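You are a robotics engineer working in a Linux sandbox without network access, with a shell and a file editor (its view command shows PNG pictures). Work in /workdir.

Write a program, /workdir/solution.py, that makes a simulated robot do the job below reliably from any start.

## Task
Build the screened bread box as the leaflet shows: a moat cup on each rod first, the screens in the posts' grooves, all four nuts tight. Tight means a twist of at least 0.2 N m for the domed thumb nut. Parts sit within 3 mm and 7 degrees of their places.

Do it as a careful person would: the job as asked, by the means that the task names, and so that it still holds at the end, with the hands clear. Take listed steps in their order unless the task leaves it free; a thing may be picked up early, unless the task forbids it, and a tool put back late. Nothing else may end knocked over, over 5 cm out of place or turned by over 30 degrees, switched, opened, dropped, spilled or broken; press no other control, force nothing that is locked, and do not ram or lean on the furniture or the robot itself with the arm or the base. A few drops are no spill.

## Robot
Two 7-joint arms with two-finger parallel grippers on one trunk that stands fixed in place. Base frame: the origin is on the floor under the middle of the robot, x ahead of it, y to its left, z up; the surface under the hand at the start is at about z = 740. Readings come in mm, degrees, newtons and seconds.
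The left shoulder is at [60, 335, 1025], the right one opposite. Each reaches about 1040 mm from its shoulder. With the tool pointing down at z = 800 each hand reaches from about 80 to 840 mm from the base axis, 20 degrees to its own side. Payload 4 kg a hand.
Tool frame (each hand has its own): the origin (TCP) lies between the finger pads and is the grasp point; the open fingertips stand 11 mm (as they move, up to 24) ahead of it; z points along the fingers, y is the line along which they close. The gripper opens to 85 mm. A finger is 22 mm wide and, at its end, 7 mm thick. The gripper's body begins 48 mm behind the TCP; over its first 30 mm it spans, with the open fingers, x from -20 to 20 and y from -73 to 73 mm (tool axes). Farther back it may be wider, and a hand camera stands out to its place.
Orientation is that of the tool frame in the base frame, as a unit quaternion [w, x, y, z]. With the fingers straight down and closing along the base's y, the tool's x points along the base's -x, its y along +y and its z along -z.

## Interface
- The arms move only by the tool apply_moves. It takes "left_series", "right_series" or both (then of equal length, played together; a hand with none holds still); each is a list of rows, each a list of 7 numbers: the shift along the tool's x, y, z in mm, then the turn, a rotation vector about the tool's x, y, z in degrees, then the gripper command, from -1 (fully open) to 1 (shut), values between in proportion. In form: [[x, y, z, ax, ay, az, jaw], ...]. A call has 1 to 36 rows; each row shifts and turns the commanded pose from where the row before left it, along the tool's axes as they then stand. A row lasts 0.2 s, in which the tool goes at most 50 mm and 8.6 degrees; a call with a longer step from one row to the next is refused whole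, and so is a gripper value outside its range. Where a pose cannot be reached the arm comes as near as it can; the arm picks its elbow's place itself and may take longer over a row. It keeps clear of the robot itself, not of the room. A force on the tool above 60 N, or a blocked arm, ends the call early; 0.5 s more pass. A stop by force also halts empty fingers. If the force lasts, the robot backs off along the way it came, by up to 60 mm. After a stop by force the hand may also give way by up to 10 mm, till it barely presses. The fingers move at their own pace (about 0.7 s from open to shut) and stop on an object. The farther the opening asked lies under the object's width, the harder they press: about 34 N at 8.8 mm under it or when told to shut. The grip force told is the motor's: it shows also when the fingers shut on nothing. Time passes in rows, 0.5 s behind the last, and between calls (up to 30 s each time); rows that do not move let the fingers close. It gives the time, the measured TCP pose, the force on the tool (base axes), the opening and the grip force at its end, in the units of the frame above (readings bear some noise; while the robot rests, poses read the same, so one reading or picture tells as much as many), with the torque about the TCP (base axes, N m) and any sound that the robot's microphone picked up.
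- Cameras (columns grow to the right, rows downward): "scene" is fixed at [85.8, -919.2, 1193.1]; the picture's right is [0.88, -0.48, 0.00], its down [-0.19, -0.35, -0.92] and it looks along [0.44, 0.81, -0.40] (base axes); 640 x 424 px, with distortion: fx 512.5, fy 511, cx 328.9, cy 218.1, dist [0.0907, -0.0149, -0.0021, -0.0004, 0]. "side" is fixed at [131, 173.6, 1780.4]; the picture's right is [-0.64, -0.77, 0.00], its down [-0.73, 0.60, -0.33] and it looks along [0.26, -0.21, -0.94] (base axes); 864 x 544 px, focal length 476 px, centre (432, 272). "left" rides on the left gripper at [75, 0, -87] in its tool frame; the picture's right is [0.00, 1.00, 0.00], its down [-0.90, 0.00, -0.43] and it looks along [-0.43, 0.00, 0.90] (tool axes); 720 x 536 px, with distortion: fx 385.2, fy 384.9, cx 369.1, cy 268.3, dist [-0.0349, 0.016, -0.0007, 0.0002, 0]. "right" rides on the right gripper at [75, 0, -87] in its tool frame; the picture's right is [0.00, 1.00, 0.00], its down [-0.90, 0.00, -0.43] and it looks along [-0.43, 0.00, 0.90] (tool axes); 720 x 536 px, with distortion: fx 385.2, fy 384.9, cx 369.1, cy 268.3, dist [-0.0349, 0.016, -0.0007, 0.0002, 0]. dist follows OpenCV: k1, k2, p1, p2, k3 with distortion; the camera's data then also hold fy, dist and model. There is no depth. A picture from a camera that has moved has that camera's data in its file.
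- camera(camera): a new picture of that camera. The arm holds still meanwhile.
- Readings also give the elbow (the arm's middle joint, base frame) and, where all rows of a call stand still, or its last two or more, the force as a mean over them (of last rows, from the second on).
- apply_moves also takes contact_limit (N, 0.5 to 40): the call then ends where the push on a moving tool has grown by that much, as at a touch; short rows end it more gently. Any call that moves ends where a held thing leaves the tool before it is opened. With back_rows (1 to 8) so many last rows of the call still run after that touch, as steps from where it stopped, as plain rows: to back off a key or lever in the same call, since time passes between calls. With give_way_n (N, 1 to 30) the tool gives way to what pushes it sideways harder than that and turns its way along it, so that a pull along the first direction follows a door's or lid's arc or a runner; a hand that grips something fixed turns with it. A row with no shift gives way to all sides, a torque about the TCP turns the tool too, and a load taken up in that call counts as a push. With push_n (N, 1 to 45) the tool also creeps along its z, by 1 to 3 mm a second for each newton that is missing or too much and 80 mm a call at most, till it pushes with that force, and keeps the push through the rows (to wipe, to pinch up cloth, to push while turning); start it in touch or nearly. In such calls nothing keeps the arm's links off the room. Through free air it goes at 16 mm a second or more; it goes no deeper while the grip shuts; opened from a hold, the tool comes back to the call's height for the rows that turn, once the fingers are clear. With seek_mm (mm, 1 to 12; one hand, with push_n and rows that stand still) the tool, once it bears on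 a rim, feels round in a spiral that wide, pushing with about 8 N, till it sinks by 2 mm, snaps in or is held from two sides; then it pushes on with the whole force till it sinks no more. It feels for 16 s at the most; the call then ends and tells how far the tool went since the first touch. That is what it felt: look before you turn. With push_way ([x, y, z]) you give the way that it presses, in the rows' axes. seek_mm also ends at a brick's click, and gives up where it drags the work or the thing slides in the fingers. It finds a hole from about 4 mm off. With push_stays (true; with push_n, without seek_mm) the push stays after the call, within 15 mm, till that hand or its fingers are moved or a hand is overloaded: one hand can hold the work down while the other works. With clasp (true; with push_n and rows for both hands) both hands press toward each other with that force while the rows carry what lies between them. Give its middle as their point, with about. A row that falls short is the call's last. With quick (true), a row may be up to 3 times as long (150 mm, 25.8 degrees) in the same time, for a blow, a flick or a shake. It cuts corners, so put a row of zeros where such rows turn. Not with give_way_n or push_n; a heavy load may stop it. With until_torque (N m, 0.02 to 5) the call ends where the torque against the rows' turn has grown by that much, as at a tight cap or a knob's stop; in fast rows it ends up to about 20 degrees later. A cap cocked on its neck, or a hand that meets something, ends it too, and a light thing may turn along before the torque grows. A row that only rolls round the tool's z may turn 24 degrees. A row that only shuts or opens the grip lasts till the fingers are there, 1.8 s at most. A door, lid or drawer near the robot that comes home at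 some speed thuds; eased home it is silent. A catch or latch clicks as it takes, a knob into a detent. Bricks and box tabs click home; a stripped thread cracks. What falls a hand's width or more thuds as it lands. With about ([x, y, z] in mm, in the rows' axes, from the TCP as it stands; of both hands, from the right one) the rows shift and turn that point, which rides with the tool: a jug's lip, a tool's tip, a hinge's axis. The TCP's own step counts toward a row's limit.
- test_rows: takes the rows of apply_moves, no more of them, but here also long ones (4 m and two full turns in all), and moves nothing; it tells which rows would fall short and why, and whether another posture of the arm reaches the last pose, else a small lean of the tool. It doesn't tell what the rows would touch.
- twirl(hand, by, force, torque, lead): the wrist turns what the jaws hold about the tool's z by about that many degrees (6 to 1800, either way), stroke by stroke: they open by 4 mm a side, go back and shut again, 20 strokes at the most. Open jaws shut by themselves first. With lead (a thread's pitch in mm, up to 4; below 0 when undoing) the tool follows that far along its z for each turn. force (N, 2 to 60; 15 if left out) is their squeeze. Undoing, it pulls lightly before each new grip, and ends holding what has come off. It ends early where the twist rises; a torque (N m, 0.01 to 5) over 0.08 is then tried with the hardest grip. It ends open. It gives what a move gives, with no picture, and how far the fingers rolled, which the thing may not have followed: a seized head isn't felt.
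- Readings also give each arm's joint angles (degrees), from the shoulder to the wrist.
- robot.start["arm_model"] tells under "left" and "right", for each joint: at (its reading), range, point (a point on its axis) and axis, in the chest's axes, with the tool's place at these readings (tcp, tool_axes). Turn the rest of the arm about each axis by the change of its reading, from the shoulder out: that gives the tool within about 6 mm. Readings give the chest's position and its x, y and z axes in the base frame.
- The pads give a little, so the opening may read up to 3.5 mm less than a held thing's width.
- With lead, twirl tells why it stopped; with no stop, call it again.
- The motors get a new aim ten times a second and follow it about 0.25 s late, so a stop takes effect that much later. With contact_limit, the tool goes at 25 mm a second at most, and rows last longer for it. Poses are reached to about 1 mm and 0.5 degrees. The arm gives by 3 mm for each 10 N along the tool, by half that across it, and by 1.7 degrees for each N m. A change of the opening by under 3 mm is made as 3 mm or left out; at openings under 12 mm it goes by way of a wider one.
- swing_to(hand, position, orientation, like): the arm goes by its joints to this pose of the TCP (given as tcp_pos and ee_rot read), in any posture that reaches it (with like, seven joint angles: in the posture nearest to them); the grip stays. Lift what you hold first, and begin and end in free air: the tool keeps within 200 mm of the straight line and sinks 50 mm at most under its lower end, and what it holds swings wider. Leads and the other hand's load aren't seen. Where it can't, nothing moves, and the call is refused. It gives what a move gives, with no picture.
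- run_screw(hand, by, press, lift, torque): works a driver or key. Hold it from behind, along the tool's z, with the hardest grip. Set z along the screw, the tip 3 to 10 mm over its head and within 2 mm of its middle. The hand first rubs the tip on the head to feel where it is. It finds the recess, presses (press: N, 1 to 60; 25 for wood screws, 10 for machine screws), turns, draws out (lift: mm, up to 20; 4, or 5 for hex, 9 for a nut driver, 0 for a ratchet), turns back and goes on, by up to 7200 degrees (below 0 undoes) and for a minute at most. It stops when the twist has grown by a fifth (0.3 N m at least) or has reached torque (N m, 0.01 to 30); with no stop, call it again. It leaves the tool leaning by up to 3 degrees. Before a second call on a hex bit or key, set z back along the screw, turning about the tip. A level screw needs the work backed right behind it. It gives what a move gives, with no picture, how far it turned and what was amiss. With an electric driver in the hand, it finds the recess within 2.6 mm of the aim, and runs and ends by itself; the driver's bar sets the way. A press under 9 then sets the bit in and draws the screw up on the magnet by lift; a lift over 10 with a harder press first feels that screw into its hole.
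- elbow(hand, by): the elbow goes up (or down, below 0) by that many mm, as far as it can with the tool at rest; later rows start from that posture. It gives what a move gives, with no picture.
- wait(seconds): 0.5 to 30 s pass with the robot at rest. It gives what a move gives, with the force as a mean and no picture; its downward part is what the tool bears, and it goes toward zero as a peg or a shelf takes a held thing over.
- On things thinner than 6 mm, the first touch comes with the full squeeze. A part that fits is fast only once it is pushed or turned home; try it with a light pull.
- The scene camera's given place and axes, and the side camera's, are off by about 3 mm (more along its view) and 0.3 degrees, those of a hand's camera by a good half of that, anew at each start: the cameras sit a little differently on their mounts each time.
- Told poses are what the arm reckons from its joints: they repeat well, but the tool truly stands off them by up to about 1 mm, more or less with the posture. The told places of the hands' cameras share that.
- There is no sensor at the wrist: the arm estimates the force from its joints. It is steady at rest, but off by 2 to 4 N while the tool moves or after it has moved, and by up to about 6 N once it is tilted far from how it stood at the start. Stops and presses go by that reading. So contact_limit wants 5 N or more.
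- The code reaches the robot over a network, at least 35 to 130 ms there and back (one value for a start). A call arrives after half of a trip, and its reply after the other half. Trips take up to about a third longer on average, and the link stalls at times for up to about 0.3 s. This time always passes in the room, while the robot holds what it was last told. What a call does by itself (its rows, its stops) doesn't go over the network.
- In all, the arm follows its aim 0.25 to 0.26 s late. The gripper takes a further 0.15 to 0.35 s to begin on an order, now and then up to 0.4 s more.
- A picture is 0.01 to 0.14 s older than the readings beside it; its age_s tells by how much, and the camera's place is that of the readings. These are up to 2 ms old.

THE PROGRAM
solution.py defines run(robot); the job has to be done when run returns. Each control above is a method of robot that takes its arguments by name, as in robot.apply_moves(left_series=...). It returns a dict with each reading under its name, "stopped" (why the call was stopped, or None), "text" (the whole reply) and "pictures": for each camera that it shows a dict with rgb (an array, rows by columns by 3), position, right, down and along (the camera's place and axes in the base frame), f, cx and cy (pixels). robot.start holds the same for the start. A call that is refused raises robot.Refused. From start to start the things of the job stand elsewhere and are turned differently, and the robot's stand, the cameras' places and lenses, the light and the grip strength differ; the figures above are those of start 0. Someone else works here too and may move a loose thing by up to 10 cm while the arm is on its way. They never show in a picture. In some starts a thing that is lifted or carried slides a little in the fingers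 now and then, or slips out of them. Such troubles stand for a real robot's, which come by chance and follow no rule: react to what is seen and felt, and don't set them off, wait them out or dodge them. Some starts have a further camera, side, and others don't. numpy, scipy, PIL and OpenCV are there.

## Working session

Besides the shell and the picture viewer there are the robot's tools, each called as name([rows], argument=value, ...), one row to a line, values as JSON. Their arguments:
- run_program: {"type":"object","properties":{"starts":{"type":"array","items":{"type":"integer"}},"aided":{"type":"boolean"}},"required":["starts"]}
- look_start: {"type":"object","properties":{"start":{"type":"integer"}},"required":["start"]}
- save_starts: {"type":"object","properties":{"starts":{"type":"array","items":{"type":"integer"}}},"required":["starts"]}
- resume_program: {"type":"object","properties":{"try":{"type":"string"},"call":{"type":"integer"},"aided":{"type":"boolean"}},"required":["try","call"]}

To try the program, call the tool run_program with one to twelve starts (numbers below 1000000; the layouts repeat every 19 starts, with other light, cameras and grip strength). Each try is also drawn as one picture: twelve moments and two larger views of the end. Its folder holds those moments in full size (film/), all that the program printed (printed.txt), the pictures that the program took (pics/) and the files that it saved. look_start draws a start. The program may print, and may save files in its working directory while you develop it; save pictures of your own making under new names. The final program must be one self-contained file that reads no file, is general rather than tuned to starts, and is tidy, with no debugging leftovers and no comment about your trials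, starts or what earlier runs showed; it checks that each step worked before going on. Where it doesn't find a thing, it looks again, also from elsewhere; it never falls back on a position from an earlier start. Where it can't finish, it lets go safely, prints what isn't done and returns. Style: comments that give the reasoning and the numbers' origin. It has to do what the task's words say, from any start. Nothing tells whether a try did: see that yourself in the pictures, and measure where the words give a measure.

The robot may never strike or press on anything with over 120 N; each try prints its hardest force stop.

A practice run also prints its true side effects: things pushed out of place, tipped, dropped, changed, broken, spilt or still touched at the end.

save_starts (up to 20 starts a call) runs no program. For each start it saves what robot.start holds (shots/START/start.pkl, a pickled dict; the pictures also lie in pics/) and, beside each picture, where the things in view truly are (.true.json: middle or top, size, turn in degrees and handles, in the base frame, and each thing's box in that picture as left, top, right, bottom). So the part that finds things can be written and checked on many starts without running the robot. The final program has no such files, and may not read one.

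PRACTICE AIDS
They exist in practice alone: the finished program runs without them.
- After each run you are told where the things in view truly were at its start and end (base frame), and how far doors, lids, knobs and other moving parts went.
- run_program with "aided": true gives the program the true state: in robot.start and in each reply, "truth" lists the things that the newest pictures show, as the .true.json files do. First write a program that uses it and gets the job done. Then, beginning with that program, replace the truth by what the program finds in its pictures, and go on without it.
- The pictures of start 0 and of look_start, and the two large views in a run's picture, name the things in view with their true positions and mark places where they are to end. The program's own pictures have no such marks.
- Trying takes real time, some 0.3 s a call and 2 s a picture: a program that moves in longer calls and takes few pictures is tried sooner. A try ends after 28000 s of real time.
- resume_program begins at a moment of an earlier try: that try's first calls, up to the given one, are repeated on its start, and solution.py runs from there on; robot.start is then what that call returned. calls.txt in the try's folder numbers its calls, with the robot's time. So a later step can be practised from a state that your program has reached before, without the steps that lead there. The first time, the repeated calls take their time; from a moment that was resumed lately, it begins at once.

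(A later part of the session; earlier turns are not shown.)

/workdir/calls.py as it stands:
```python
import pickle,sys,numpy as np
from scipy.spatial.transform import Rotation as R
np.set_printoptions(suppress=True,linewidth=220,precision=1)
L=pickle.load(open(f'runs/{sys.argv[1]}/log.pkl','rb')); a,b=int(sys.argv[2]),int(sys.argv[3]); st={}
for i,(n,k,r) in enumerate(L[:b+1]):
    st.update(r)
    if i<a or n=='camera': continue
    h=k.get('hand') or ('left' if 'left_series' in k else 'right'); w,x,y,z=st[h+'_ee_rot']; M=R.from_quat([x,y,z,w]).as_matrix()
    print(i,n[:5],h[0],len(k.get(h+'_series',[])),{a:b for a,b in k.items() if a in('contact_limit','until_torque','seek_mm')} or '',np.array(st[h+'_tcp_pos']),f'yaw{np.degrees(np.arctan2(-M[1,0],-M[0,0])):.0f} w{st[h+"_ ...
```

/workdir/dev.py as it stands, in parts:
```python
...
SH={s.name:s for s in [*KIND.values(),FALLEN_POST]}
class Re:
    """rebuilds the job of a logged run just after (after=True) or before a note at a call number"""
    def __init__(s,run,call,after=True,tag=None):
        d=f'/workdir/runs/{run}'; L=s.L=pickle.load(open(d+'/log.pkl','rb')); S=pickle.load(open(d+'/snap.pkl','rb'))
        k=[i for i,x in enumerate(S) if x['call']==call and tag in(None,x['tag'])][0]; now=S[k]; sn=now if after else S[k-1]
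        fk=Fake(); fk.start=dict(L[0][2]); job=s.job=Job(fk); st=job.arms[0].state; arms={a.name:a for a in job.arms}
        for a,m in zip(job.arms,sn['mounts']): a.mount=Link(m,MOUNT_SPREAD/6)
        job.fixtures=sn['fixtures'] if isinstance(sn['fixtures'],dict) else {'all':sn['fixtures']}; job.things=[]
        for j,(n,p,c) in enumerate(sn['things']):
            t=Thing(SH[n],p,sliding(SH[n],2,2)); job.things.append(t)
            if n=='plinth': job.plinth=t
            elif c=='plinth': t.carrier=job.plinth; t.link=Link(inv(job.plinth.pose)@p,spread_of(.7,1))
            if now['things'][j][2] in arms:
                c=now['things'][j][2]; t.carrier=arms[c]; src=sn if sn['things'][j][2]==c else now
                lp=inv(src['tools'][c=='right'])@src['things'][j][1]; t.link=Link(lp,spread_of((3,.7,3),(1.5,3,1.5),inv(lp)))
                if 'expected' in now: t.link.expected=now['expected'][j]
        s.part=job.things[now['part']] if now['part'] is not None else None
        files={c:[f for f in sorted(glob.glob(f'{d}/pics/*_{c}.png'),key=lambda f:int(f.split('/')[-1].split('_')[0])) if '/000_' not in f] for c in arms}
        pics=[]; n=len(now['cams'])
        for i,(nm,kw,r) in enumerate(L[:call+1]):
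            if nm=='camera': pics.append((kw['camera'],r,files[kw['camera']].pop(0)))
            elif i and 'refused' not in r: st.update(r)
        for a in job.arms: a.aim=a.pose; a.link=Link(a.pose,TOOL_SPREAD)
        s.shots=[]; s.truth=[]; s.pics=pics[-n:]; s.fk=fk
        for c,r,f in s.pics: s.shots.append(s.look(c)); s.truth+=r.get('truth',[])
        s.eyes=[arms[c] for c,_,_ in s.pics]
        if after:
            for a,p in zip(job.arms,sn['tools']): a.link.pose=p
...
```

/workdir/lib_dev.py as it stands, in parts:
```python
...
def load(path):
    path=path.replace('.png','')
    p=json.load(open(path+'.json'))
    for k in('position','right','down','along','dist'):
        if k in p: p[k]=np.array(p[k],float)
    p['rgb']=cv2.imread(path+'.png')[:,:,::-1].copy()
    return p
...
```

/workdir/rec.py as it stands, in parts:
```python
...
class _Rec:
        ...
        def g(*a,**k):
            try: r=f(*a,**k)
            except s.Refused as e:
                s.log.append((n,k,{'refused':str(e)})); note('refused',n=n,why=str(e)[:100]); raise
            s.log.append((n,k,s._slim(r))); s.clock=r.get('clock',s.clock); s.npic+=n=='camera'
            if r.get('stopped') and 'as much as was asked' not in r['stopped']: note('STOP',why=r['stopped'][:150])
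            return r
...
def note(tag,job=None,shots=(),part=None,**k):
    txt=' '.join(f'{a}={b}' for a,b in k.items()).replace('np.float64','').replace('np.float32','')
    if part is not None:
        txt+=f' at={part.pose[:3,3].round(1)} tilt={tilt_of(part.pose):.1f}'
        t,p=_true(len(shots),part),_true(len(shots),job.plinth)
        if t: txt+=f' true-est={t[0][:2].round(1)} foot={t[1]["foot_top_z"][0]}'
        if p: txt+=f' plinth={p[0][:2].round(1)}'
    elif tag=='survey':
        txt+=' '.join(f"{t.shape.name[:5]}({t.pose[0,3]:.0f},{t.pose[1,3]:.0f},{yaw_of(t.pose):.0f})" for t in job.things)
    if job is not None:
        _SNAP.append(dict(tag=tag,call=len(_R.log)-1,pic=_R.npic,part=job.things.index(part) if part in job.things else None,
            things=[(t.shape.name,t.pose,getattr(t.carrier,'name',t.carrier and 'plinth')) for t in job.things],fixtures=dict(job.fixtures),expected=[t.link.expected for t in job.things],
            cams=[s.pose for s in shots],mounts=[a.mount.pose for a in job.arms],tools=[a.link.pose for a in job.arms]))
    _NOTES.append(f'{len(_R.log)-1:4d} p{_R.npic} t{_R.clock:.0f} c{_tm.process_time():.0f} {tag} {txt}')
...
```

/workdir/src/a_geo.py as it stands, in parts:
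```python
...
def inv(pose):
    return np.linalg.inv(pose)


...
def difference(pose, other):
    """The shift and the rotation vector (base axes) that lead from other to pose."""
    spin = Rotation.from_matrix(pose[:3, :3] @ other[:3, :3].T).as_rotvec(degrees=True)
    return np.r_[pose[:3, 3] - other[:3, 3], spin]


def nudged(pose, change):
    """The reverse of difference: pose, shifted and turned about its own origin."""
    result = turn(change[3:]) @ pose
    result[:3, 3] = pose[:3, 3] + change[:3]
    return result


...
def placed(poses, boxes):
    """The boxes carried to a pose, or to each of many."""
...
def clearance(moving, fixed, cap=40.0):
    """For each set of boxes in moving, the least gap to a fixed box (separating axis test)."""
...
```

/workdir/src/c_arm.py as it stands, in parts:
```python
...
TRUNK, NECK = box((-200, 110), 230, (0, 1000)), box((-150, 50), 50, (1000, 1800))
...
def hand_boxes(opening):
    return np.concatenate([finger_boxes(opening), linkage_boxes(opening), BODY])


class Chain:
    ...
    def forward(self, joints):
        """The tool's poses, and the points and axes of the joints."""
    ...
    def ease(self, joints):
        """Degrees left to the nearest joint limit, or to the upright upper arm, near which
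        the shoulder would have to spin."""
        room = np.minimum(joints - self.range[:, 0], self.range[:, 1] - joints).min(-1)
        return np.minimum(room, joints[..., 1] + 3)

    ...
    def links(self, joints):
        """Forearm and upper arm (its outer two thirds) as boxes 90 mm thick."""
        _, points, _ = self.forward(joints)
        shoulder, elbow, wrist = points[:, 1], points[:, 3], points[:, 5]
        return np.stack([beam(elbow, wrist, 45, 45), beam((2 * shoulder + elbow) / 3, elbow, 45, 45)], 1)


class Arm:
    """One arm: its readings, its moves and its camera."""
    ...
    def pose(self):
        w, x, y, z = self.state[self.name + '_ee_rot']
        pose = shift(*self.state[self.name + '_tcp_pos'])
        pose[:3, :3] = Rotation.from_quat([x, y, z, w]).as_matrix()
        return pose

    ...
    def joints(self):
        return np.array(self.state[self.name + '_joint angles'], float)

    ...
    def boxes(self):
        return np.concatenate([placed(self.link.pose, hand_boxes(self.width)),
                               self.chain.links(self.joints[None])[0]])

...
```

```bash
cd /workdir; python calls.py 027_start18 52 73 j | cut -c1-170; python - <<'EOF'
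import pickle
L=pickle.load(open('/workdir/runs/027_start18/log.pkl','rb'))
for i in range(40,77):
    n,k,r=L[i]
    if n=='camera': print(i,[(t['centre'],t['yaw']) for t in r.get('truth',[]) if 'plinth' in t['name']],end='; ')
EOF
grep -E " way " runs/027_start18/notes.txt | head -2
```

```text
52 apply l 7 {'contact_limit': 8} [506.2  41.3 801.4] yaw-77 w15.0 [-0. -3. -0.] [ -2.  46. -25. 112. -64.  16. -56.]  
55 apply l 1  [506.1  41.3 801.2] yaw-77 w29.9 [-0. -2. -1.] [ -2.  46. -24. 112. -64.  16. -56.]  
56 apply l 6 {'contact_limit': 12} [506.6  41.5 845.8] yaw-77 w29.9 [-0. -4. -2.] [ -1.  40. -22. 112. -62.  23. -61.]  
57 apply l 4  [506.   41.5 976.8] yaw-77 w29.9 [ 0. -1. -0.] [  5.  24. -11. 104. -47.  42. -85.]  
60 swing r 0  [ 424.9 -499.  1115.7] yaw155 w85.3 [0. 2. 4.] [-24.  12.   2.  80.  -0.  88.   0.]  
61 swing l 0  [ 424.2  498.8 1116. ] yaw-155 w29.9 [ 1. -1. -1.] [-26.  12.  -1.  80.   0.  88.  -0.]  
62 swing l 0  [ 281.8 -208.2  976. ] yaw-75 w29.9 [ 0. -1. -1.] [ 16.  49. -82. 108.  86.  46. 122.]  
63 apply l 4  [ 282.  -208.   829.8] yaw-75 w29.9 [-0. -2. -0.] [ 23.  64. -69. 116. 118.  46.  98.]  
65 apply l 1 {'contact_limit': 10} [ 282.6 -209.   829.3] yaw-75 w29.9 [ 0. -2. -0.] [ 23.  64. -69. 116. 118.  46.  98.]  
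66 apply l 6 {'contact_limit': 10} [ 282.2 -210.   784.5] yaw-75 w29.9 [ 0. -2. -1.] [ 24.  70. -66. 116. 127.  48.  93.]  
67 apply l 1  [ 282.2 -209.8  784.4] yaw-75 w15.3 [ 0. -2. -1.] [ 24.  70. -66. 116. 127.  48.  93.]  
68 apply l 4  [ 283.1 -210.3  829.7] yaw-75 w15.3 [ 0. -2. -2.] [ 23.  64. -69. 116. 118.  46.  98.]  
69 apply l 7  [ 282.7 -209.5  985.9] yaw-75 w15.3 [ 1. -2. -1.] [ 16.  47. -82. 106.  83.  45. 124.]  
70 apply l 15  [ 498.6 -136.   985.5] yaw-62 w15.3 [ 2. -2. -2.] [ -1.  55. -82.  95.  78.  48. 143.]  
71 swing r 0  [ 535.3 -201.1 1038.7] yaw120 w85.3 [-1.  2. -0.] [-13.  35. -32.  68.  -1.  87. -75.]  
43 [([434.0, -51.0, 831.0], -91.0)]; 44 [([434.0, -51.0, 831.0], -91.0)]; 46 [([434.0, -51.0, 831.0], -91.0)]; 47 [([434.0, -51.0, 831.0], -91.0)]; 49 [([434.0, -51.0, 831.0], -91.0)]; 50 [([434.0, -51.0, 831.0], -91.0)]; 53 [([434.0, -51.0, 831.0], -92.0)]; 54 [([434.0, -51.0, 831.0], -92.0)]; 58 [([434.0, -51.0, 831.0], -92.0)]; 59 [([434.0, -51.0, 831.0], -92.0)]; 64 [([439.0, -62.0, 831.0], -96.0)]; 72 [([439.0, -62.0, 831.0], -96.0)]; 73 [([439.0, -62.0, 831.0], -96.0)]; 75 [([439.0, -62.0, 831.0], -96.0)]; 76 [([439.0, -62.0, 831.0], -96.0)];   31 p12 t69 c41 way what=cup arm=left at=[ 269. -288.  740.] seat=3 to=[506.  38. 756.] worth=-6
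  59 p23 t154 c44 way what=cup arm=left at=[ 284. -214.  740.] seat=0 to=[ 502. -142.  756.] worth=-6
```

```bash
cd /workdir; cat > swingchk.py <<'EOF'
from dev import *
run=sys.argv[1]; d=f'runs/{run}'; L=pickle.load(open(d+'/log.pkl','rb')); S=pickle.load(open(d+'/snap.pkl','rb'))
st=dict(L[0][2]); A={n:Arm(None,n,st) for n in('left','right')}; sel=list(map(int,sys.argv[2:]))
for i,(n,k,r) in enumerate(L):
    if 'refused' in r: continue
    if n=='swing_to':
        a=A[k['hand']]; q0=a.joints; c0=st['clock']; st.update(r); q1=a.joints
        sn=[s for s in S if s['call']<=i]
        if not sn or sel and i not in sel: continue
        Q=np.linspace(q0,q1,60); P=a.chain.forward(Q)[0]; H=placed(P,hand_boxes(a.width)); K=a.chain.links(Q); out=[]
        for nm,p,c in sn[-1]['things']:
            if c in('left','right'): continue
            B=placed(p,SH[nm].boxes); g=clearance(H,B); h=clearance(K,B)
            if min(g.min(),h.min())<(39 if sel else 18): out.append(f'{nm}:{g.min():.0f}@{g.argmin()} link{h.min():.0f}')
        if out or sel: print(i,k['hand'],f"{st['clock']-c0:.1f}s dq",abs(q1-np.array(k['like'])).max().round(),*out)
        if sel: print(P[::6,:3,3].round().T)
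    else: st.update(r)
EOF
python swingchk.py 027_start18 61 62; python swingchk.py 027_start18; ls runs/027_start18/film | head -30; sed -n 60,66p runs/027_start18/calls.txt | cut -c1-200
```

```text
61 left 5.1s dq 1.0 plinth:30@0 link40
[[ 506.  517.  524.  528.  528.  524.  514.  499.  478.  451.]
 [  42.   77.  117.  161.  207.  257.  308.  359.  410.  460.]
 [ 976.  989. 1001. 1012. 1023. 1035. 1048. 1063. 1079. 1098.]]
62 left 6.9s dq 3.0 plinth:-6@43 link40
[[ 424.  451.  478.  504.  526.  536.  530.  500.  445.  365.]
 [ 498.  466.  426.  375.  310.  229.  137.   37.  -62. -150.]
 [1116. 1077. 1043. 1012.  984.  960.  943.  933.  935.  951.]]
62 left 6.9s dq 3.0 plinth:-6@43 link40
386 right 4.6s dq 2.0 plinth:15@7 link40
420 right 5.5s dq 2.0 long screen:16@8 link40 post:14@30 link40
552 right 4.5s dq 3.0 plinth:13@47 link40 roof:15@41 link40
599 left 11.0s dq 3.0 nut:18@5 link40
623 right 8.5s dq 1.0 nut:15@6 link40
886 right 7.8s dq 1.0 nut:15@52 link40
987 right 9.5s dq 1.0 nut:13@7 link40
00_0s.png
01_60s.png
02_135s.png
03_235s.png
04_395s.png
05_621s.png
06_861s.png
07_1188s.png
08_1468s.png
09_1806s.png
10_2114s.png
11_2520s.png
60 160.4 s swing_to
61 165.5 s swing_to
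62 172.4 s swing_to
63 173.9 s apply_moves
64 174.0 s camera
65 175.2 s apply_moves
66 177.5 s apply_moves
```

```bash
cd /workdir; cat show.py; python show.py 027_start12:154
```

```text
from dev import *
ims=[]
for a in sys.argv[1:]:
    run,call=a.split(':')[:2]; r=Re(run,int(call)); r.show(scale=0.9,raw=a.endswith(':r')); ims.append(cv2.imread('v1.png'))
W=max(i.shape[1] for i in ims)
cv2.imwrite('v1.png',np.vstack([np.pad(i,((0,0),(0,W-i.shape[1]),(0,0))) for i in ims]))
```

View /workdir/v1.png

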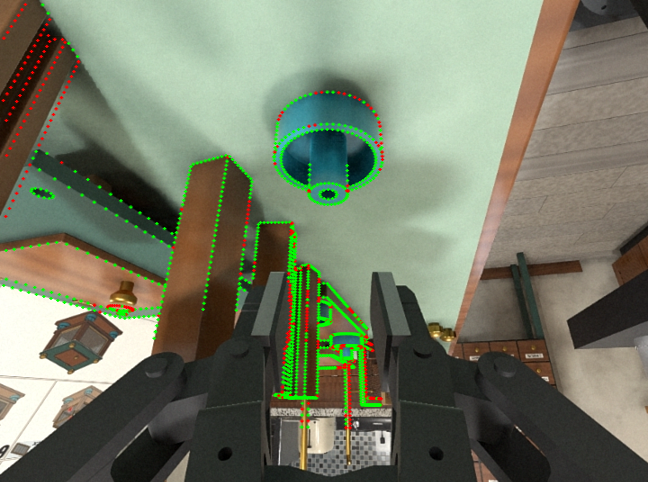

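```bash
cd /workdir; python - <<'EOF'
from dev import *
L=pickle.load(open('/workdir/runs/027_start12/log.pkl','rb')); last=None
for i,(n,k,r) in enumerate(L[:460]):
    if n=='camera':
        t=[(t['centre'],t['yaw'],t['tilt']) for t in r.get('truth',[]) if 'post' in t['name'] and t['centre'][1]<-360]
        if t and t!=last: print(i,t); last=t
r=Re('027_start12',154); a=r.job.arms[1]
for t in r.job.things:
    g=clearance(placed(a.pose,hand_boxes(30))[:,None],t.boxes())
    if g.min()<30: print(t.shape.name,t.pose[:3,3],g.min().round(),g.argmin())
EOF
python calls.py 027_start12 330 337; python calls.py 027_start12 368 386;  python show.py 027_start12:379
```

```text
7 [([591.0, -386.0, 792.0], 162.0, 0)]
343 [([588.0, -392.0, 792.0], 171.0, 0)]
391 [([599.0, -387.0, 792.0], 171.0, 0)]
post [ 590.78 -385.22  740.06] 21.0 4
post [ 569.84 -299.    739.76] 18.0 8
330 apply r 3  [ 567.1 -231.2  891.4] yaw-12 w36.5 [-2. -1. -0.]  
332 apply r 1 {'contact_limit': 10} [ 568.7 -231.9  891.5] yaw-12 w36.5 [-2.  0. -1.]  
333 apply r 7 {'contact_limit': 10} [ 568.5 -231.5  836.4] yaw-12 w36.5 [-2. -0.  0.]  
334 apply r 1  [ 568.6 -231.4  836.5] yaw-12 w22.0 [-2. -0.  1.]  
335 apply r 4  [ 567.8 -232.3  881.9] yaw-12 w22.0 [-1.  1. -1.]  
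336 apply r 7  [ 567.8 -231.5 1038.1] yaw-12 w0.0 [-0.  1. -1.] stopped in row 7 (right hand): the held thing left the tool; heard: thud
337 apply r 1  [ 567.8 -231.4 1037.9] yaw-12 w12.2 [-0.  1. -1.]  
368 swing r 0  [ 587.8 -390.8  976.2] yaw-98 w12.2 [-1. -1. -1.]  
369 apply r 3  [ 588.5 -390.9  891.6] yaw-97 w36.1 [-1.  0.  3.]  
371 apply r 1 {'contact_limit': 10} [ 588.5 -392.6  891.9] yaw-98 w36.1 [-3.  1.  2.]  
372 apply r 7 {'contact_limit': 10} [ 587.7 -391.7  836.7] yaw-98 w36.1 [-2.  1.  1.]  
373 apply r 1  [ 587.7 -391.7  837. ] yaw-98 w22.0 [-2.  2.  2.]  
374 apply r 4  [ 588.1 -392.1  882. ] yaw-98 w22.0 [-2.  2. -0.]  
375 apply r 7  [ 587.6 -391.4 1039.1] yaw-98 w22.0 [-1.  0. -2.]  
376 apply r 15  [ 732.   -91.2 1038.9] yaw-180 w22.8 [-4. -3.  1.]  
377 swing l 0  [ 585.7   -5.1 1047.4] yaw-30 w36.5 [ 2. -1. -1.]  
380 apply r 6  [ 729.   -92.8 1031. ] yaw180 w23.6 [-2. -4. 10.]  
381 apply r 2 {'contact_limit': 20} [ 728.1  -91.6 1027.6] yaw180 w23.6 [-0. -2. -2.]  
382 swing l 0  [ 424.   498.3 1116.1] yaw-155 w36.5 [ 1. -2.  1.]  
383 apply r 15  [ 587.6 -389.1 1037.2] yaw-99 w22.8 [-2.  2. -0.]  
384 apply r 34 {'contact_limit': 6} [ 587.7 -389.1  862.6] yaw-99 w22.8 [-1. -0.  1.] stopped in row 31 (right hand): the force on the tool change 
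385 apply r 5 {'contact_limit': 6} [ 587.6 -389.7  862.6] yaw-99 w36.5 [-2. -0.  1.] stopped in row 2 (right hand): the force on the tool changed 
386 apply r 5 {'contact_limit': 6} [ 587.3 -390.5  892.2] yaw-99 w36.5 [-1.  1.  1.]  
```

View /workdir/v1.png

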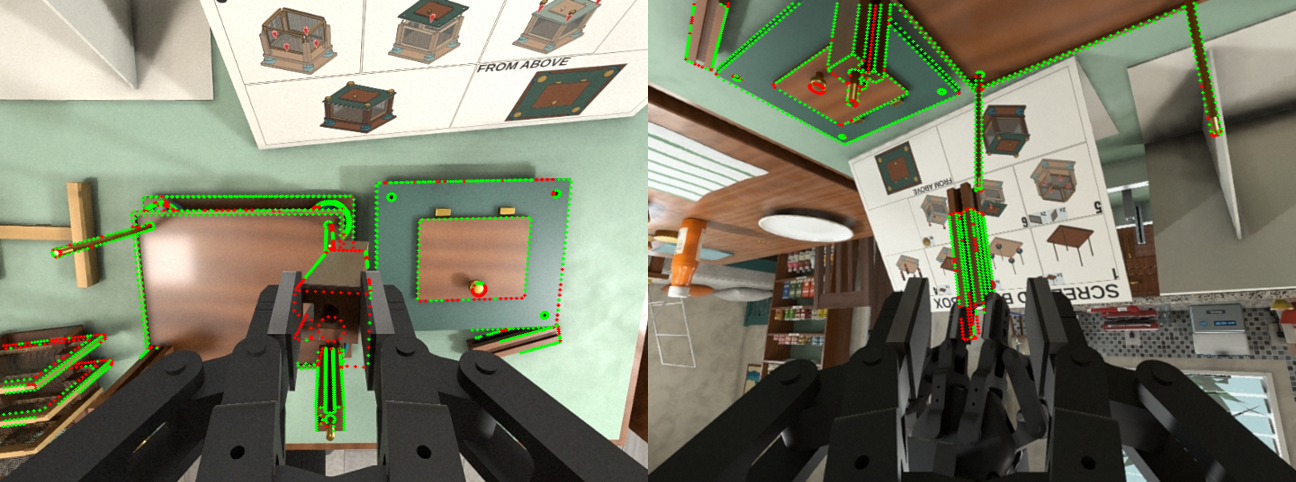

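```bash
cd /workdir; grep -n -B2 -A2 "left the tool" runs/025_start9/notes.txt | cut -c1-220; n=$(grep "left the tool" runs/025_start9/notes.txt | head -1 | awk '{print $1}'); python calls.py 025_start9 $((n-3)) $((n+1)); python - <<'EOF'
import pickle
L=pickle.load(open('/workdir/runs/025_start9/log.pkl','rb'))
print([(i,[(t['centre'],t['tilt']) for t in r.get('truth',[]) if 'post' in t['name']]) for i,(n,k,r) in enumerate(L) if n=='camera'][-2:])
L=pickle.load(open('/workdir/runs/027_start12/log.pkl','rb'))
print(L[335][2]['clock'],L[336][2]['clock'], [r[:3] for r in L[336][1]['right_series']][:1])
print([(t['centre'],t['tilt'],t['yaw'],t['size'],t['foot_top_z']) for t in L[366][2]['truth']+L[360][2].get('truth',[])+L[361][2].get('truth',[])+L[370][2]['truth'] if 'post' in t['name'] and t['tilt']>20][:1])
EOF
python - <<'EOF'
from dev import *
# slides seen in all logged runs: held part's in-hand pose against the nominal grip
for f in sorted(glob.glob('/workdir/runs/027_*/snap.pkl')):
    S=pickle.load(open(f,'rb')); o=[]; prev=None
    for s in S:
        if s['part'] is None: continue
        n,p,c=s['things'][s['part']]
        if c in('left','right'):
            lp=inv(s['tools'][c=='right'])@p; d=difference(p,s['tools'][c=='right']@s['expected'][s['part']])
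            if prev!=(s['part'],c) and (np.linalg.norm(d[:3])>3.5 or np.linalg.norm(d[3:])>3): o.append(f"{s['call']}:{n[:4]}{d.round().astype(int).tolist()}".replace(' ',''))
            prev=(s['part'],c)
    print(f.split('/')[-2],*o)
EOF
```

```text
138- 334 p148 t590 c101 way what=post arm=left at=[ 427. -299.  740.] seat=1 grip=14 ease=38
139- 339 p149 t612 c102 close ranked=[(17.25), (12.48), (7.36), (12.15)] near=[('roof', 182, (0.68)), ('post', 325, (0.7)), ('post', 185, (0.63))] at=[ 427.4 -299.2  739.9] tilt=0.1 true-est=[1.6 1.2] foot=740.0 plinth=[
140: 344 p149 t619 c102 STOP why=stopped in row 4 (left hand): the held thing left the tool; the commanded pose is now the measured one
341 apply l 7 {'contact_limit': 10} [ 428.7 -300.   836.6] yaw-78 w36.0 [-0. -1.  2.]  
342 apply l 1  [ 428.4 -300.3  837.1] yaw-78 w22.0 [-0. -1.  1.]  
343 apply l 1 {'contact_limit': 10} [ 428.4 -300.3  837.1] yaw-78 w22.0 [-0. -1.  1.]  
344 apply l 4  [ 428.9 -299.7  881.3] yaw-78 w0.0 [ 0. -2. -1.] stopped in row 4 (left hand): the held thing left the tool;  
[(334, [([467.0, 87.0, 848.0], 0), ([596.0, -101.0, 848.0], 0), ([429.0, -298.0, 792.0], 0), ([407.0, -411.0, 792.0], 0)]), (339, [([467.0, 87.0, 848.0], 0), ([596.0, -101.0, 848.0], 0), ([429.0, -298.0, 792.0], 0), ([407.0, -411.0, 792.0], 0)])]
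778.7 780.8 [[-5.8163123300385, -0.0360395013476591, -21.521239047847416]]
[([585.0, -318.0, 751.0], 90, 16.0, [22.0, 22.0, 105.0], [740.0, 762.0])]
027_start12 231:floo[-3,-5,1,0,0,0] 241:floo[1,-4,1,0,-1,0]
027_start13 44:cup[0,-1,-4,-6,0,0] 171:floo[-1,-8,-1,1,0,0] 512:roof[0,9,-2,-1,0,-1]
027_start14 81:cup[-1,-1,-3,4,-2,0] 221:floo[5,-8,1,0,0,-2] 231:floo[-6,2,1,1,0,5] 335:post[0,0,-4,0,0,-1] 534:roof[3,-13,-3,-1,1,-5] 547:roof[18,7,0,1,0,5] 575:nut[1,-2,-1,-4,-1,0]
027_start18 214:floo[-1,-7,1,0,0,0] 225:floo[-3,-1,3,2,0,1] 235:floo[3,0,3,-1,0,-1] 537:roof[2,8,-3,-1,0,-1]
027_start2 201:floo[1,-5,0,0,0,1] 522:roof[2,9,-2,-1,0,0]
027_start4 165:floo[-2,-7,2,-1,0,-1] 176:floo[-2,-1,3,1,-1,1] 514:roof[9,1,0,0,0,-1]
```

```bash
cd /workdir; cat > misses.py <<'EOF'
"""replays the commanded pose through a log and lists moves that ended far from it, with the gaps to the other arm and the trunk"""
from dev import *
for run in sys.argv[1:]:
    L=pickle.load(open(f'runs/{run}/log.pkl','rb')); st=dict(L[0][2]); A={n:Arm(None,n,st) for n in('left','right')}; near=[]
    for i,(n,k,r) in enumerate(L):
        if 'refused' in r or n=='camera' or not i: continue
        h=k.get('hand') or('left' if 'left_series' in k else 'right'); a=A[h]; o=A['left' if h=='right' else 'right']; p0=a.pose; st.update(r)
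        for x in A.values(): x.link.pose=x.pose
        if n!='apply_moves' or r['stopped'] or 'seek_mm' in k or 'until_torque' in k: continue
        C=p0
        for row in k[h+'_series']: C=C@nudged(np.eye(4),np.array(row[:6]))
        m=np.linalg.norm(difference(a.pose,C)[:3]); g=clearance(a.boxes()[None],o.boxes(),150)[0]; t=clearance(a.boxes()[None],np.array([TRUNK,NECK]),150)[0]
        near.append((g,m,t))
        if m>4 and len(k[h+'_series'])!=16: print(run,i,h,f'miss {m:.1f} other {g:.0f} trunk {t:.0f} ease {a.chain.ease(a.joints):.0f}',a.joints.round())
    near=np.array(near); print(run,'gap bins',[(b,int(s.sum()),round(near[s,1].mean(),1)) for b in range(0,100,20) for s in[(near[:,0]>=b)&(near[:,0]<b+20)] if s.any()])
EOF
python misses.py 027_start2 027_start4 027_start12 027_start13 027_start14 027_start18 | sed 's/np.float64//g'
```

```text
027_start2 gap bins [(20, 12, (1.2)), (40, 25, (0.7)), (60, 32, (0.7)), (80, 23, (0.7))]
027_start4 323 right miss 6.4 other 63 trunk 111 ease 29 [ 19.  47. -15.  46.  19.  75. 146.]
027_start4 929 left miss 4.4 other 150 trunk 99 ease 32 [  55.   42.   50.   79.  -32.   74. -144.]
027_start4 gap bins [(20, 9, (0.9)), (40, 15, (0.8)), (60, 24, (1.0)), (80, 44, (1.0))]
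027_start12 380 right miss 9.1 other 80 trunk 101 ease 47 [ 37.  46.  42.  52. -32.  70.  -4.]
027_start12 381 right miss 10.5 other 77 trunk 101 ease 47 [ 37.  46.  42.  51. -32.  70.  -4.]
027_start12 gap bins [(40, 7, (0.9)), (60, 14, (1.5)), (80, 10, (1.5))]
027_start13 gap bins [(20, 7, (0.8)), (40, 27, (0.9)), (60, 20, (0.8)), (80, 38, (0.8))]
027_start14 gap bins [(20, 6, (0.8)), (40, 26, (1.0)), (60, 32, (0.7)), (80, 29, (0.7))]
027_start18 646 left miss 7.8 other 46 trunk 126 ease 41 [  7.  38. -63.  94.  22.  44.  26.]
027_start18 718 right miss 4.5 other 150 trunk 150 ease 41 [-18.  46. -71.  91.  45.  76. 131.]
027_start18 722 right miss 4.4 other 150 trunk 150 ease 42 [-18.  46. -71.  91.  45.  75. 132.]
027_start18 726 right miss 5.0 other 150 trunk 150 ease 42 [-17.  46. -70.  91.  45.  75. 132.]
027_start18 730 right miss 4.9 other 150 trunk 150 ease 41 [-18.  46. -71.  91.  45.  76. 132.]
027_start18 734 right miss 4.9 other 150 trunk 150 ease 41 [-18.  46. -71.  91.  45.  76. 132.]
027_start18 836 left miss 4.3 other 150 trunk 128 ease 41 [  5.  38. -63.  97.  36.  68.  56.]
027_start18 1012 left miss 4.0 other 150 trunk 89 ease 40 [  62.   46.   55.   75.  -37.   77. -127.]
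027_start18 gap bins [(20, 10, (0.8)), (40, 23, (1.1)), (60, 39, (0.8)), (80, 15, (0.9))]
```

```bash
cd /workdir; ls; wc -l src/*.py; cat src/a_geo.py src/b_shapes.py
```

```text
base.py
brief.sh
calib.py
calls.py
cand.py
crop.py
dev.py
ed.py
exp
fits.pkl
kin_test.py
layouts.png
lib_dev.py
maps.py
misses.py
mk.sh
mock.py
mont.py
nutfit.py
nuts.pkl
nuts.py
o1.txt
o2.txt
par.sh
pics
plinthtrack.py
postchk.py
rec.py
redo.py
runs
shots
show.py
solution.py
src
src_025
start0
stn.py
strokes.py
strokes2.py
swingchk.py
t.py
t2.py
track.py
track2.py
truths.txt
v1.png
v2.png
w1.pkl
w2.pkl
weak.py
why.py
why2.py
worlds.py
xkin.py
xstart.py
  161 src/a_geo.py
  129 src/b_shapes.py
  234 src/c_arm.py
  344 src/d_sight.py
   99 src/e_steps.py
  233 src/f_plan.py
  604 src/g_job.py
 1804 total
"""Builds the screened bread box: cups, floor, posts, screens, roof, nuts.

Lengths are in mm and angles in degrees, in the base frame unless a comment says otherwise.
Every part goes the same way: find it, plan grip and path, look again from close by, take it,
line it up with its seat as both hand cameras see it, feel it down, let go, and look at the result.
"""
import collections
import functools
import itertools

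import cv2
import numpy as np
from scipy.linalg import block_diag
from scipy.spatial.transform import Rotation

X, Y, Z = np.eye(3)


class Trouble(Exception):
    """A step did not work out; the text says what was seen or felt."""


# ------------------------------------------------------------------ poses (4 x 4 matrices)

def shift(x=0.0, y=0.0, z=0.0):
    pose = np.eye(4)
    pose[:3, 3] = x, y, z
    return pose


def turn(axis, degrees=1.0):
    """The rotation by the rotation vector axis * degrees."""
    pose = np.eye(4)
    pose[:3, :3] = Rotation.from_rotvec(np.radians(np.multiply(axis, degrees))).as_matrix()
    return pose


def frame(origin, x, z):
    """The pose at origin whose z axis is z and whose x axis is as near to x as can be."""
    z = unit(z)
    y = unit(np.cross(z, x))
    pose = shift(*origin)
    pose[:3, :3] = np.column_stack([np.cross(y, z), y, z])
    return pose


def unit(v):
    return v / np.maximum(np.linalg.norm(v, axis=-1, keepdims=True), 1e-9)


def inv(pose):
    return np.linalg.inv(pose)


def moved(pose, points):
    return points @ pose[:3, :3].T + pose[:3, 3]


def upright(position, yaw):
    return shift(*position) @ turn(Z, yaw)


def downward(yaw, lean=0.0):
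    """The tool pointing down, then leaning so that it points toward the bearing yaw.
    With a lean above 0 the hand camera is on the low side."""
    return turn(Z, yaw) @ turn(Y, 180 - lean)


def yaw_of(pose):
    return np.degrees(np.arctan2(pose[1, 0], pose[0, 0]))


def tilt_of(pose):
    return np.degrees(np.arccos(np.clip(pose[2, 2], -1, 1)))


def wrap(angle, period=360):
    return (angle + period / 2) % period - period / 2


def at_height(pose, z):
    return shift(z=z - pose[2, 3]) @ pose


def difference(pose, other):
    """The shift and the rotation vector (base axes) that lead from other to pose."""
    spin = Rotation.from_matrix(pose[:3, :3] @ other[:3, :3].T).as_rotvec(degrees=True)
    return np.r_[pose[:3, 3] - other[:3, 3], spin]


def nudged(pose, change):
    """The reverse of difference: pose, shifted and turned about its own origin."""
    result = turn(change[3:]) @ pose
    result[:3, 3] = pose[:3, 3] + change[:3]
    return result


def nearest(poses, pose):
    """The index of the nearest of some poses; a degree counts as a mm."""
    return int(np.argmin([np.linalg.norm(difference(each, pose)) for each in poses]))


def steps(start, end, mm, degrees):
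    """Poses on the straight way from start to end, at most mm and degrees apart."""
    change = difference(end, start)
    count = int(max(np.linalg.norm(change[:3]) / mm, np.linalg.norm(change[3:]) / degrees)) + 1
    return [nudged(start, change * k / count) for k in range(1, count + 1)]


# ------------------------------------------------------------------ boxes
# A box is a 5 x 3 array: its middle, its three axes and its half sizes.

def box(x, y, z):
    """The box that spans the given ranges; a single number stands for plus and minus it."""
    ranges = np.array([(-r, r) if np.isscalar(r) else r for r in (x, y, z)], float)
    return np.vstack([ranges.mean(1), np.eye(3), abs(ranges[:, 1] - ranges[:, 0]) / 2])


def beam(a, b, half_width, half_depth):
    """The box along the line from a to b."""
    a, b = np.asarray(a, float), np.asarray(b, float)
    along = unit(b - a)
    across = unit(np.cross(along, np.cross(X + 1e-3 * Y, along)))
    size = np.broadcast_arrays(half_width, half_depth, np.linalg.norm(b - a, axis=-1) / 2)
    return np.stack([(a + b) / 2, across, np.cross(along, across), along, np.stack(size, -1)], -2)


def placed(poses, boxes):
    """The boxes carried to a pose, or to each of many."""
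    poses, boxes = np.asarray(poses)[..., None, :, :], np.asarray(boxes)
    result = boxes @ np.swapaxes(poses[..., :3, :3], -1, -2)
    result[..., 0, :] += poses[..., :3, 3]
    result[..., 4, :] = boxes[:, 4]
    return result


def clearance(moving, fixed, cap=40.0):
    """For each set of boxes in moving, the least gap to a fixed box (separating axis test)."""
    flat = moving.reshape(-1, 5, 3)
    local = np.einsum('kij,nkj->nki', fixed[:, 1:4], flat[:, None, 0] - fixed[:, 0])
    apart = np.linalg.norm(np.maximum(abs(local) - fixed[:, 4], 0), axis=2)
    i, k = np.nonzero(apart - np.linalg.norm(flat[:, 4], axis=1)[:, None] < cap)
    a, b = flat[i], fixed[k]
    crossed = np.cross(a[:, 1:4, None], b[:, None, 1:4]).reshape(-1, 9, 3)
    axes = np.concatenate([a[:, 1:4], b[:, 1:4], unit(crossed)], 1)
    gap = abs(axes @ (a[:, 0] - b[:, 0])[..., None])
    for each in a, b:
        gap -= abs(axes @ each[:, 1:4].transpose(0, 2, 1)) @ each[:, 4, :, None]
    least = np.full(len(flat), cap)
    np.minimum.at(least, i, gap.max((1, 2), initial=-cap))
    return least.reshape(moving.shape[:-2]).min(-1)


def hidden(eye, points, boxes):
    """Which points have a box between themselves and the eye. The boxes count as a little
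    smaller than they are, so that none hides the edges on its own near side."""
    start = np.einsum('kij,kj->ki', boxes[:, 1:4], eye - boxes[:, 0])
    way = np.einsum('kij,nj->nki', boxes[:, 1:4], points - eye) + 1e-9
    half = np.copysign(np.maximum(boxes[:, 4] - 0.15, 0), way)
    enter, leave = ((-half - start) / way).max(2), ((half - start) / way).min(2)
    return ((enter < leave) & (enter < 1) & (leave > 0.1)).any(1)


# ------------------------------------------------------------------ the kit
# Sizes were measured in hand camera pictures. A part's origin is the middle of its underside.

TABLE = 740.0
ROD_TIP, PLINTH_TOP = 181.0, 16.0                       # over the table
RODS = np.array([(90.0, 70), (90, -70), (-90, -70), (-90, 70)])
PITCH = 1.0                                              # of the rods' thread
TIGHT = 0.2                                              # N m, as the task says
SIDE_BY_SIDE = turn(X, 90)                               # lays a prism's axis along y


def rectangle(x, y):
    return np.array([(x, y), (-x, y), (-x, -y), (x, -y)], float)


def circle(radius, middle=(0, 0)):
    count = 12 if radius < 5 else 32
    angles = np.arange(count) * 2 * np.pi / count
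    return middle + radius / np.cos(np.pi / count) * np.column_stack([np.cos(angles), np.sin(angles)])


def prism(outline, low, high, parts='top foot sides', pose=np.eye(4), spacing=2.5):
    """Samples along the edges of an upright prism; a hole has its outline clockwise.
    A sample is a 5 x 3 array: the point, the edge's direction, the normals of the two faces that
    meet there, and flags (an edge of a round side shows only as its contour; the top outline)."""
    corners = np.column_stack([outline, np.zeros(len(outline))])
    ahead = np.roll(corners, -1, 0)
    normals = np.cross(unit(ahead - corners), Z)
    edges = []
    for a, b, normal, before in zip(corners, ahead, normals, np.roll(normals, 1, 0)):
        if 'top' in parts:
            edges.append((a + high * Z, b + high * Z, Z, normal, (0, 1, 0)))
        if 'foot' in parts:
            edges.append((a + low * Z, b + low * Z, -Z, normal, (0, 0, 0)))
        if 'sides' in parts:
            edges.append((a + low * Z, a + high * Z, before, normal, (before @ normal > 0.5, 0, 0)))
    samples = []
    for a, b, one, other, flags in edges:
        count = max(round(np.linalg.norm(b - a) / spacing), 1)
        samples += [(a + (b - a) * (k + 0.5) / count, unit(b - a), one, other, flags) for k in range(count)]
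    return placed(pose, np.array(samples, float))


def star(outer, inner, points):
    """A star outline with notches on the y axis."""
    angles = np.pi / 2 + np.arange(2 * points) * np.pi / points
    return np.tile([inner, outer], points)[:, None] * np.column_stack([np.cos(angles), np.sin(angles)])


def dome(radius, low, high):
    """Samples like those of a prism, for the contour of half an ellipsoid."""
    def at(longitude, latitude):
        ball = moved(turn(Z, longitude) @ turn(Y, -latitude), X)
        return ball * (radius, radius, high - low) + low * Z, unit(ball / (radius, radius, high - low))

    samples = []
    for a, b in itertools.product(range(0, 360, 12), range(8, 88, 16)):
        for p, q in (6, 0), (0, 8):          # the edges toward the next facet round, and the next one up
            run = at(a + p + q, b + q + p)[0] - at(a + p - q, b + q - p)[0]
            samples.append((at(a + p, b + q)[0], unit(run), at(a, b)[1], at(a + 2 * p, b + 2 * q)[1], (1, 0, 0)))
    return np.array(samples, float)


def disc_boxes(radius, heights):
    """Boxes that together make the octagon inside a cylinder."""
    bar = box(radius * np.cos(np.pi / 8), radius * np.sin(np.pi / 8), heights)[None]
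    return [placed(turn(Z, 45 * k), bar)[0] for k in range(4)]


def holes(height):
    return [prism(circle(3.8, rod)[::-1], 0, height, 'top') for rod in RODS]


class Shape:
    """A kind of thing: the edges to measure it by, boxes for what it hides and blocks, and the
    turn about its z axis after which it looks the same (0 for a round thing). It is first
    spotted by a patch of colour: (colour, half length, half width, height) of a top face.
    chance is the share of its edges that a wrong guess may match; right ones match twice that."""

    def __init__(self, name, period, patch, edges, boxes, chance=0.27):
        self.name, self.period, self.patch, self.chance = name, period, patch, chance
        self.edges, self.boxes = np.concatenate(edges), np.array(boxes)
        self.height = (self.boxes[:, 0, 2] + self.boxes[:, 4, 2]).max()
        self.round = period < 90         # it fits its seat however it is turned
        self.spins = [turn(Z, angle) for angle in range(0, 360, period or 15)]


def screen_shape(name, half):
    window = shift(z=51.7) @ SIDE_BY_SIDE
    return Shape(name, 180, ('pine', half, 3, 104),
                 [prism(rectangle(half, 3), 0, 104, spacing=4),
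                  prism(rectangle(half - 10.6, 41.6)[::-1], -3, 3, 'top foot', window, 6)],
                 [box(half, 3, (0, 104))])


PLINTH = Shape('plinth', 180, ('wood', 118, 98, PLINTH_TOP),
               [prism(rectangle(117.5, 97.5), 1.2, 15.3, 'top foot', spacing=6)]
               + [prism(circle(2.8, rod), PLINTH_TOP, 180.5, 'top sides', spacing=5) for rod in RODS],
               [box(117.5, 97.5, (1.2, 15.3))]
               + [box((x - 2, x + 2), (y - 2, y + 2), (PLINTH_TOP, ROD_TIP)) for x, y in RODS])
CUP = Shape('cup', 0, ('teal', 23, 23, 16),
            [prism(circle(22.75), 0, 16.5), prism(circle(20)[::-1], 0, 16.5, 'top'),
             prism(circle(7.85), 4, 32.2, 'top sides'), prism(circle(3.5)[::-1], 0, 32.2, 'top')],
            disc_boxes(22.7, (0, 16.5)) + disc_boxes(7.8, (0, 32)))
FLOOR = Shape('floor board', 180, ('wood', 105, 85, 12),
              [prism(rectangle(105, 85), 0.1, 12.7, 'top foot', spacing=6),
               prism(rectangle(101.5, 81.5)[::-1], 8, 12.7, 'top', spacing=6)] + holes(8),
              [box(105, 85, (0, 8))] + [box(105, (s * 81.5, s * 85), (8, 12.7)) for s in (1, -1)]
              + [box((s * 101.5, s * 105), 85, (8, 12.7)) for s in (1, -1)])
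POST = Shape('post', 360, ('wood', 11, 11, 105),     # its grooves face its +x and +y
             [prism(np.array([(-11, -11), (11, -11), (11, -3.7), (6, -3.7), (6, 3.7), (11, 3.7), (11, 11),
                              (3.7, 11), (3.7, 6), (-3.7, 6), (-3.7, 11), (-11, 11)]), 0, 105),
              prism(circle(3.75)[::-1], 0, 105, 'top')],
             [box((-11, 6), (-11, 6), (0, 105)), box((3.7, 11), (3.7, 11), (0, 105)),
              box(11, (-11, -3.7), (0, 105)), box((-11, -3.7), 11, (0, 105))], chance=0.33)
FALLEN_POST = Shape('fallen post', 180, ('wood', 52, 11, 22),
                    [prism(rectangle(52.5, 11), 0, 22, spacing=3)], [box(52.5, 11, (0, 22))], chance=0.33)
LONG_SCREEN, SHORT_SCREEN = screen_shape('long screen', 83), screen_shape('short screen', 63)
ROOF = Shape('roof', 360, ('wood', 61, 46, 14),   # the hatch's knob lies toward its -y
             [prism(rectangle(105.3, 85.3), 0, 8, 'top foot', spacing=6),
              prism(rectangle(60.8, 45.8), 8, 14, 'top', spacing=6),
              prism(circle(7.1, (0, -28)), 14, 32, 'top')] + holes(8),
             [box(105, 85, (0, 8)), box(61, (-46, 54), (8, 14)), box(5, (-33, -23), (14, 32))])
NUT = Shape('nut', 36, ('brass', 12.5, 12.5, 14),
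            [prism(star(13, 11.8, 10), 4.8, 13.8, spacing=2), prism(circle(8.4), 0, 4.8, 'foot sides'),
             dome(11.4, 13.8, 19.5)],
            disc_boxes(12.2, (4.8, 13.8)) + disc_boxes(8.4, (0, 17)), chance=0.17)
```

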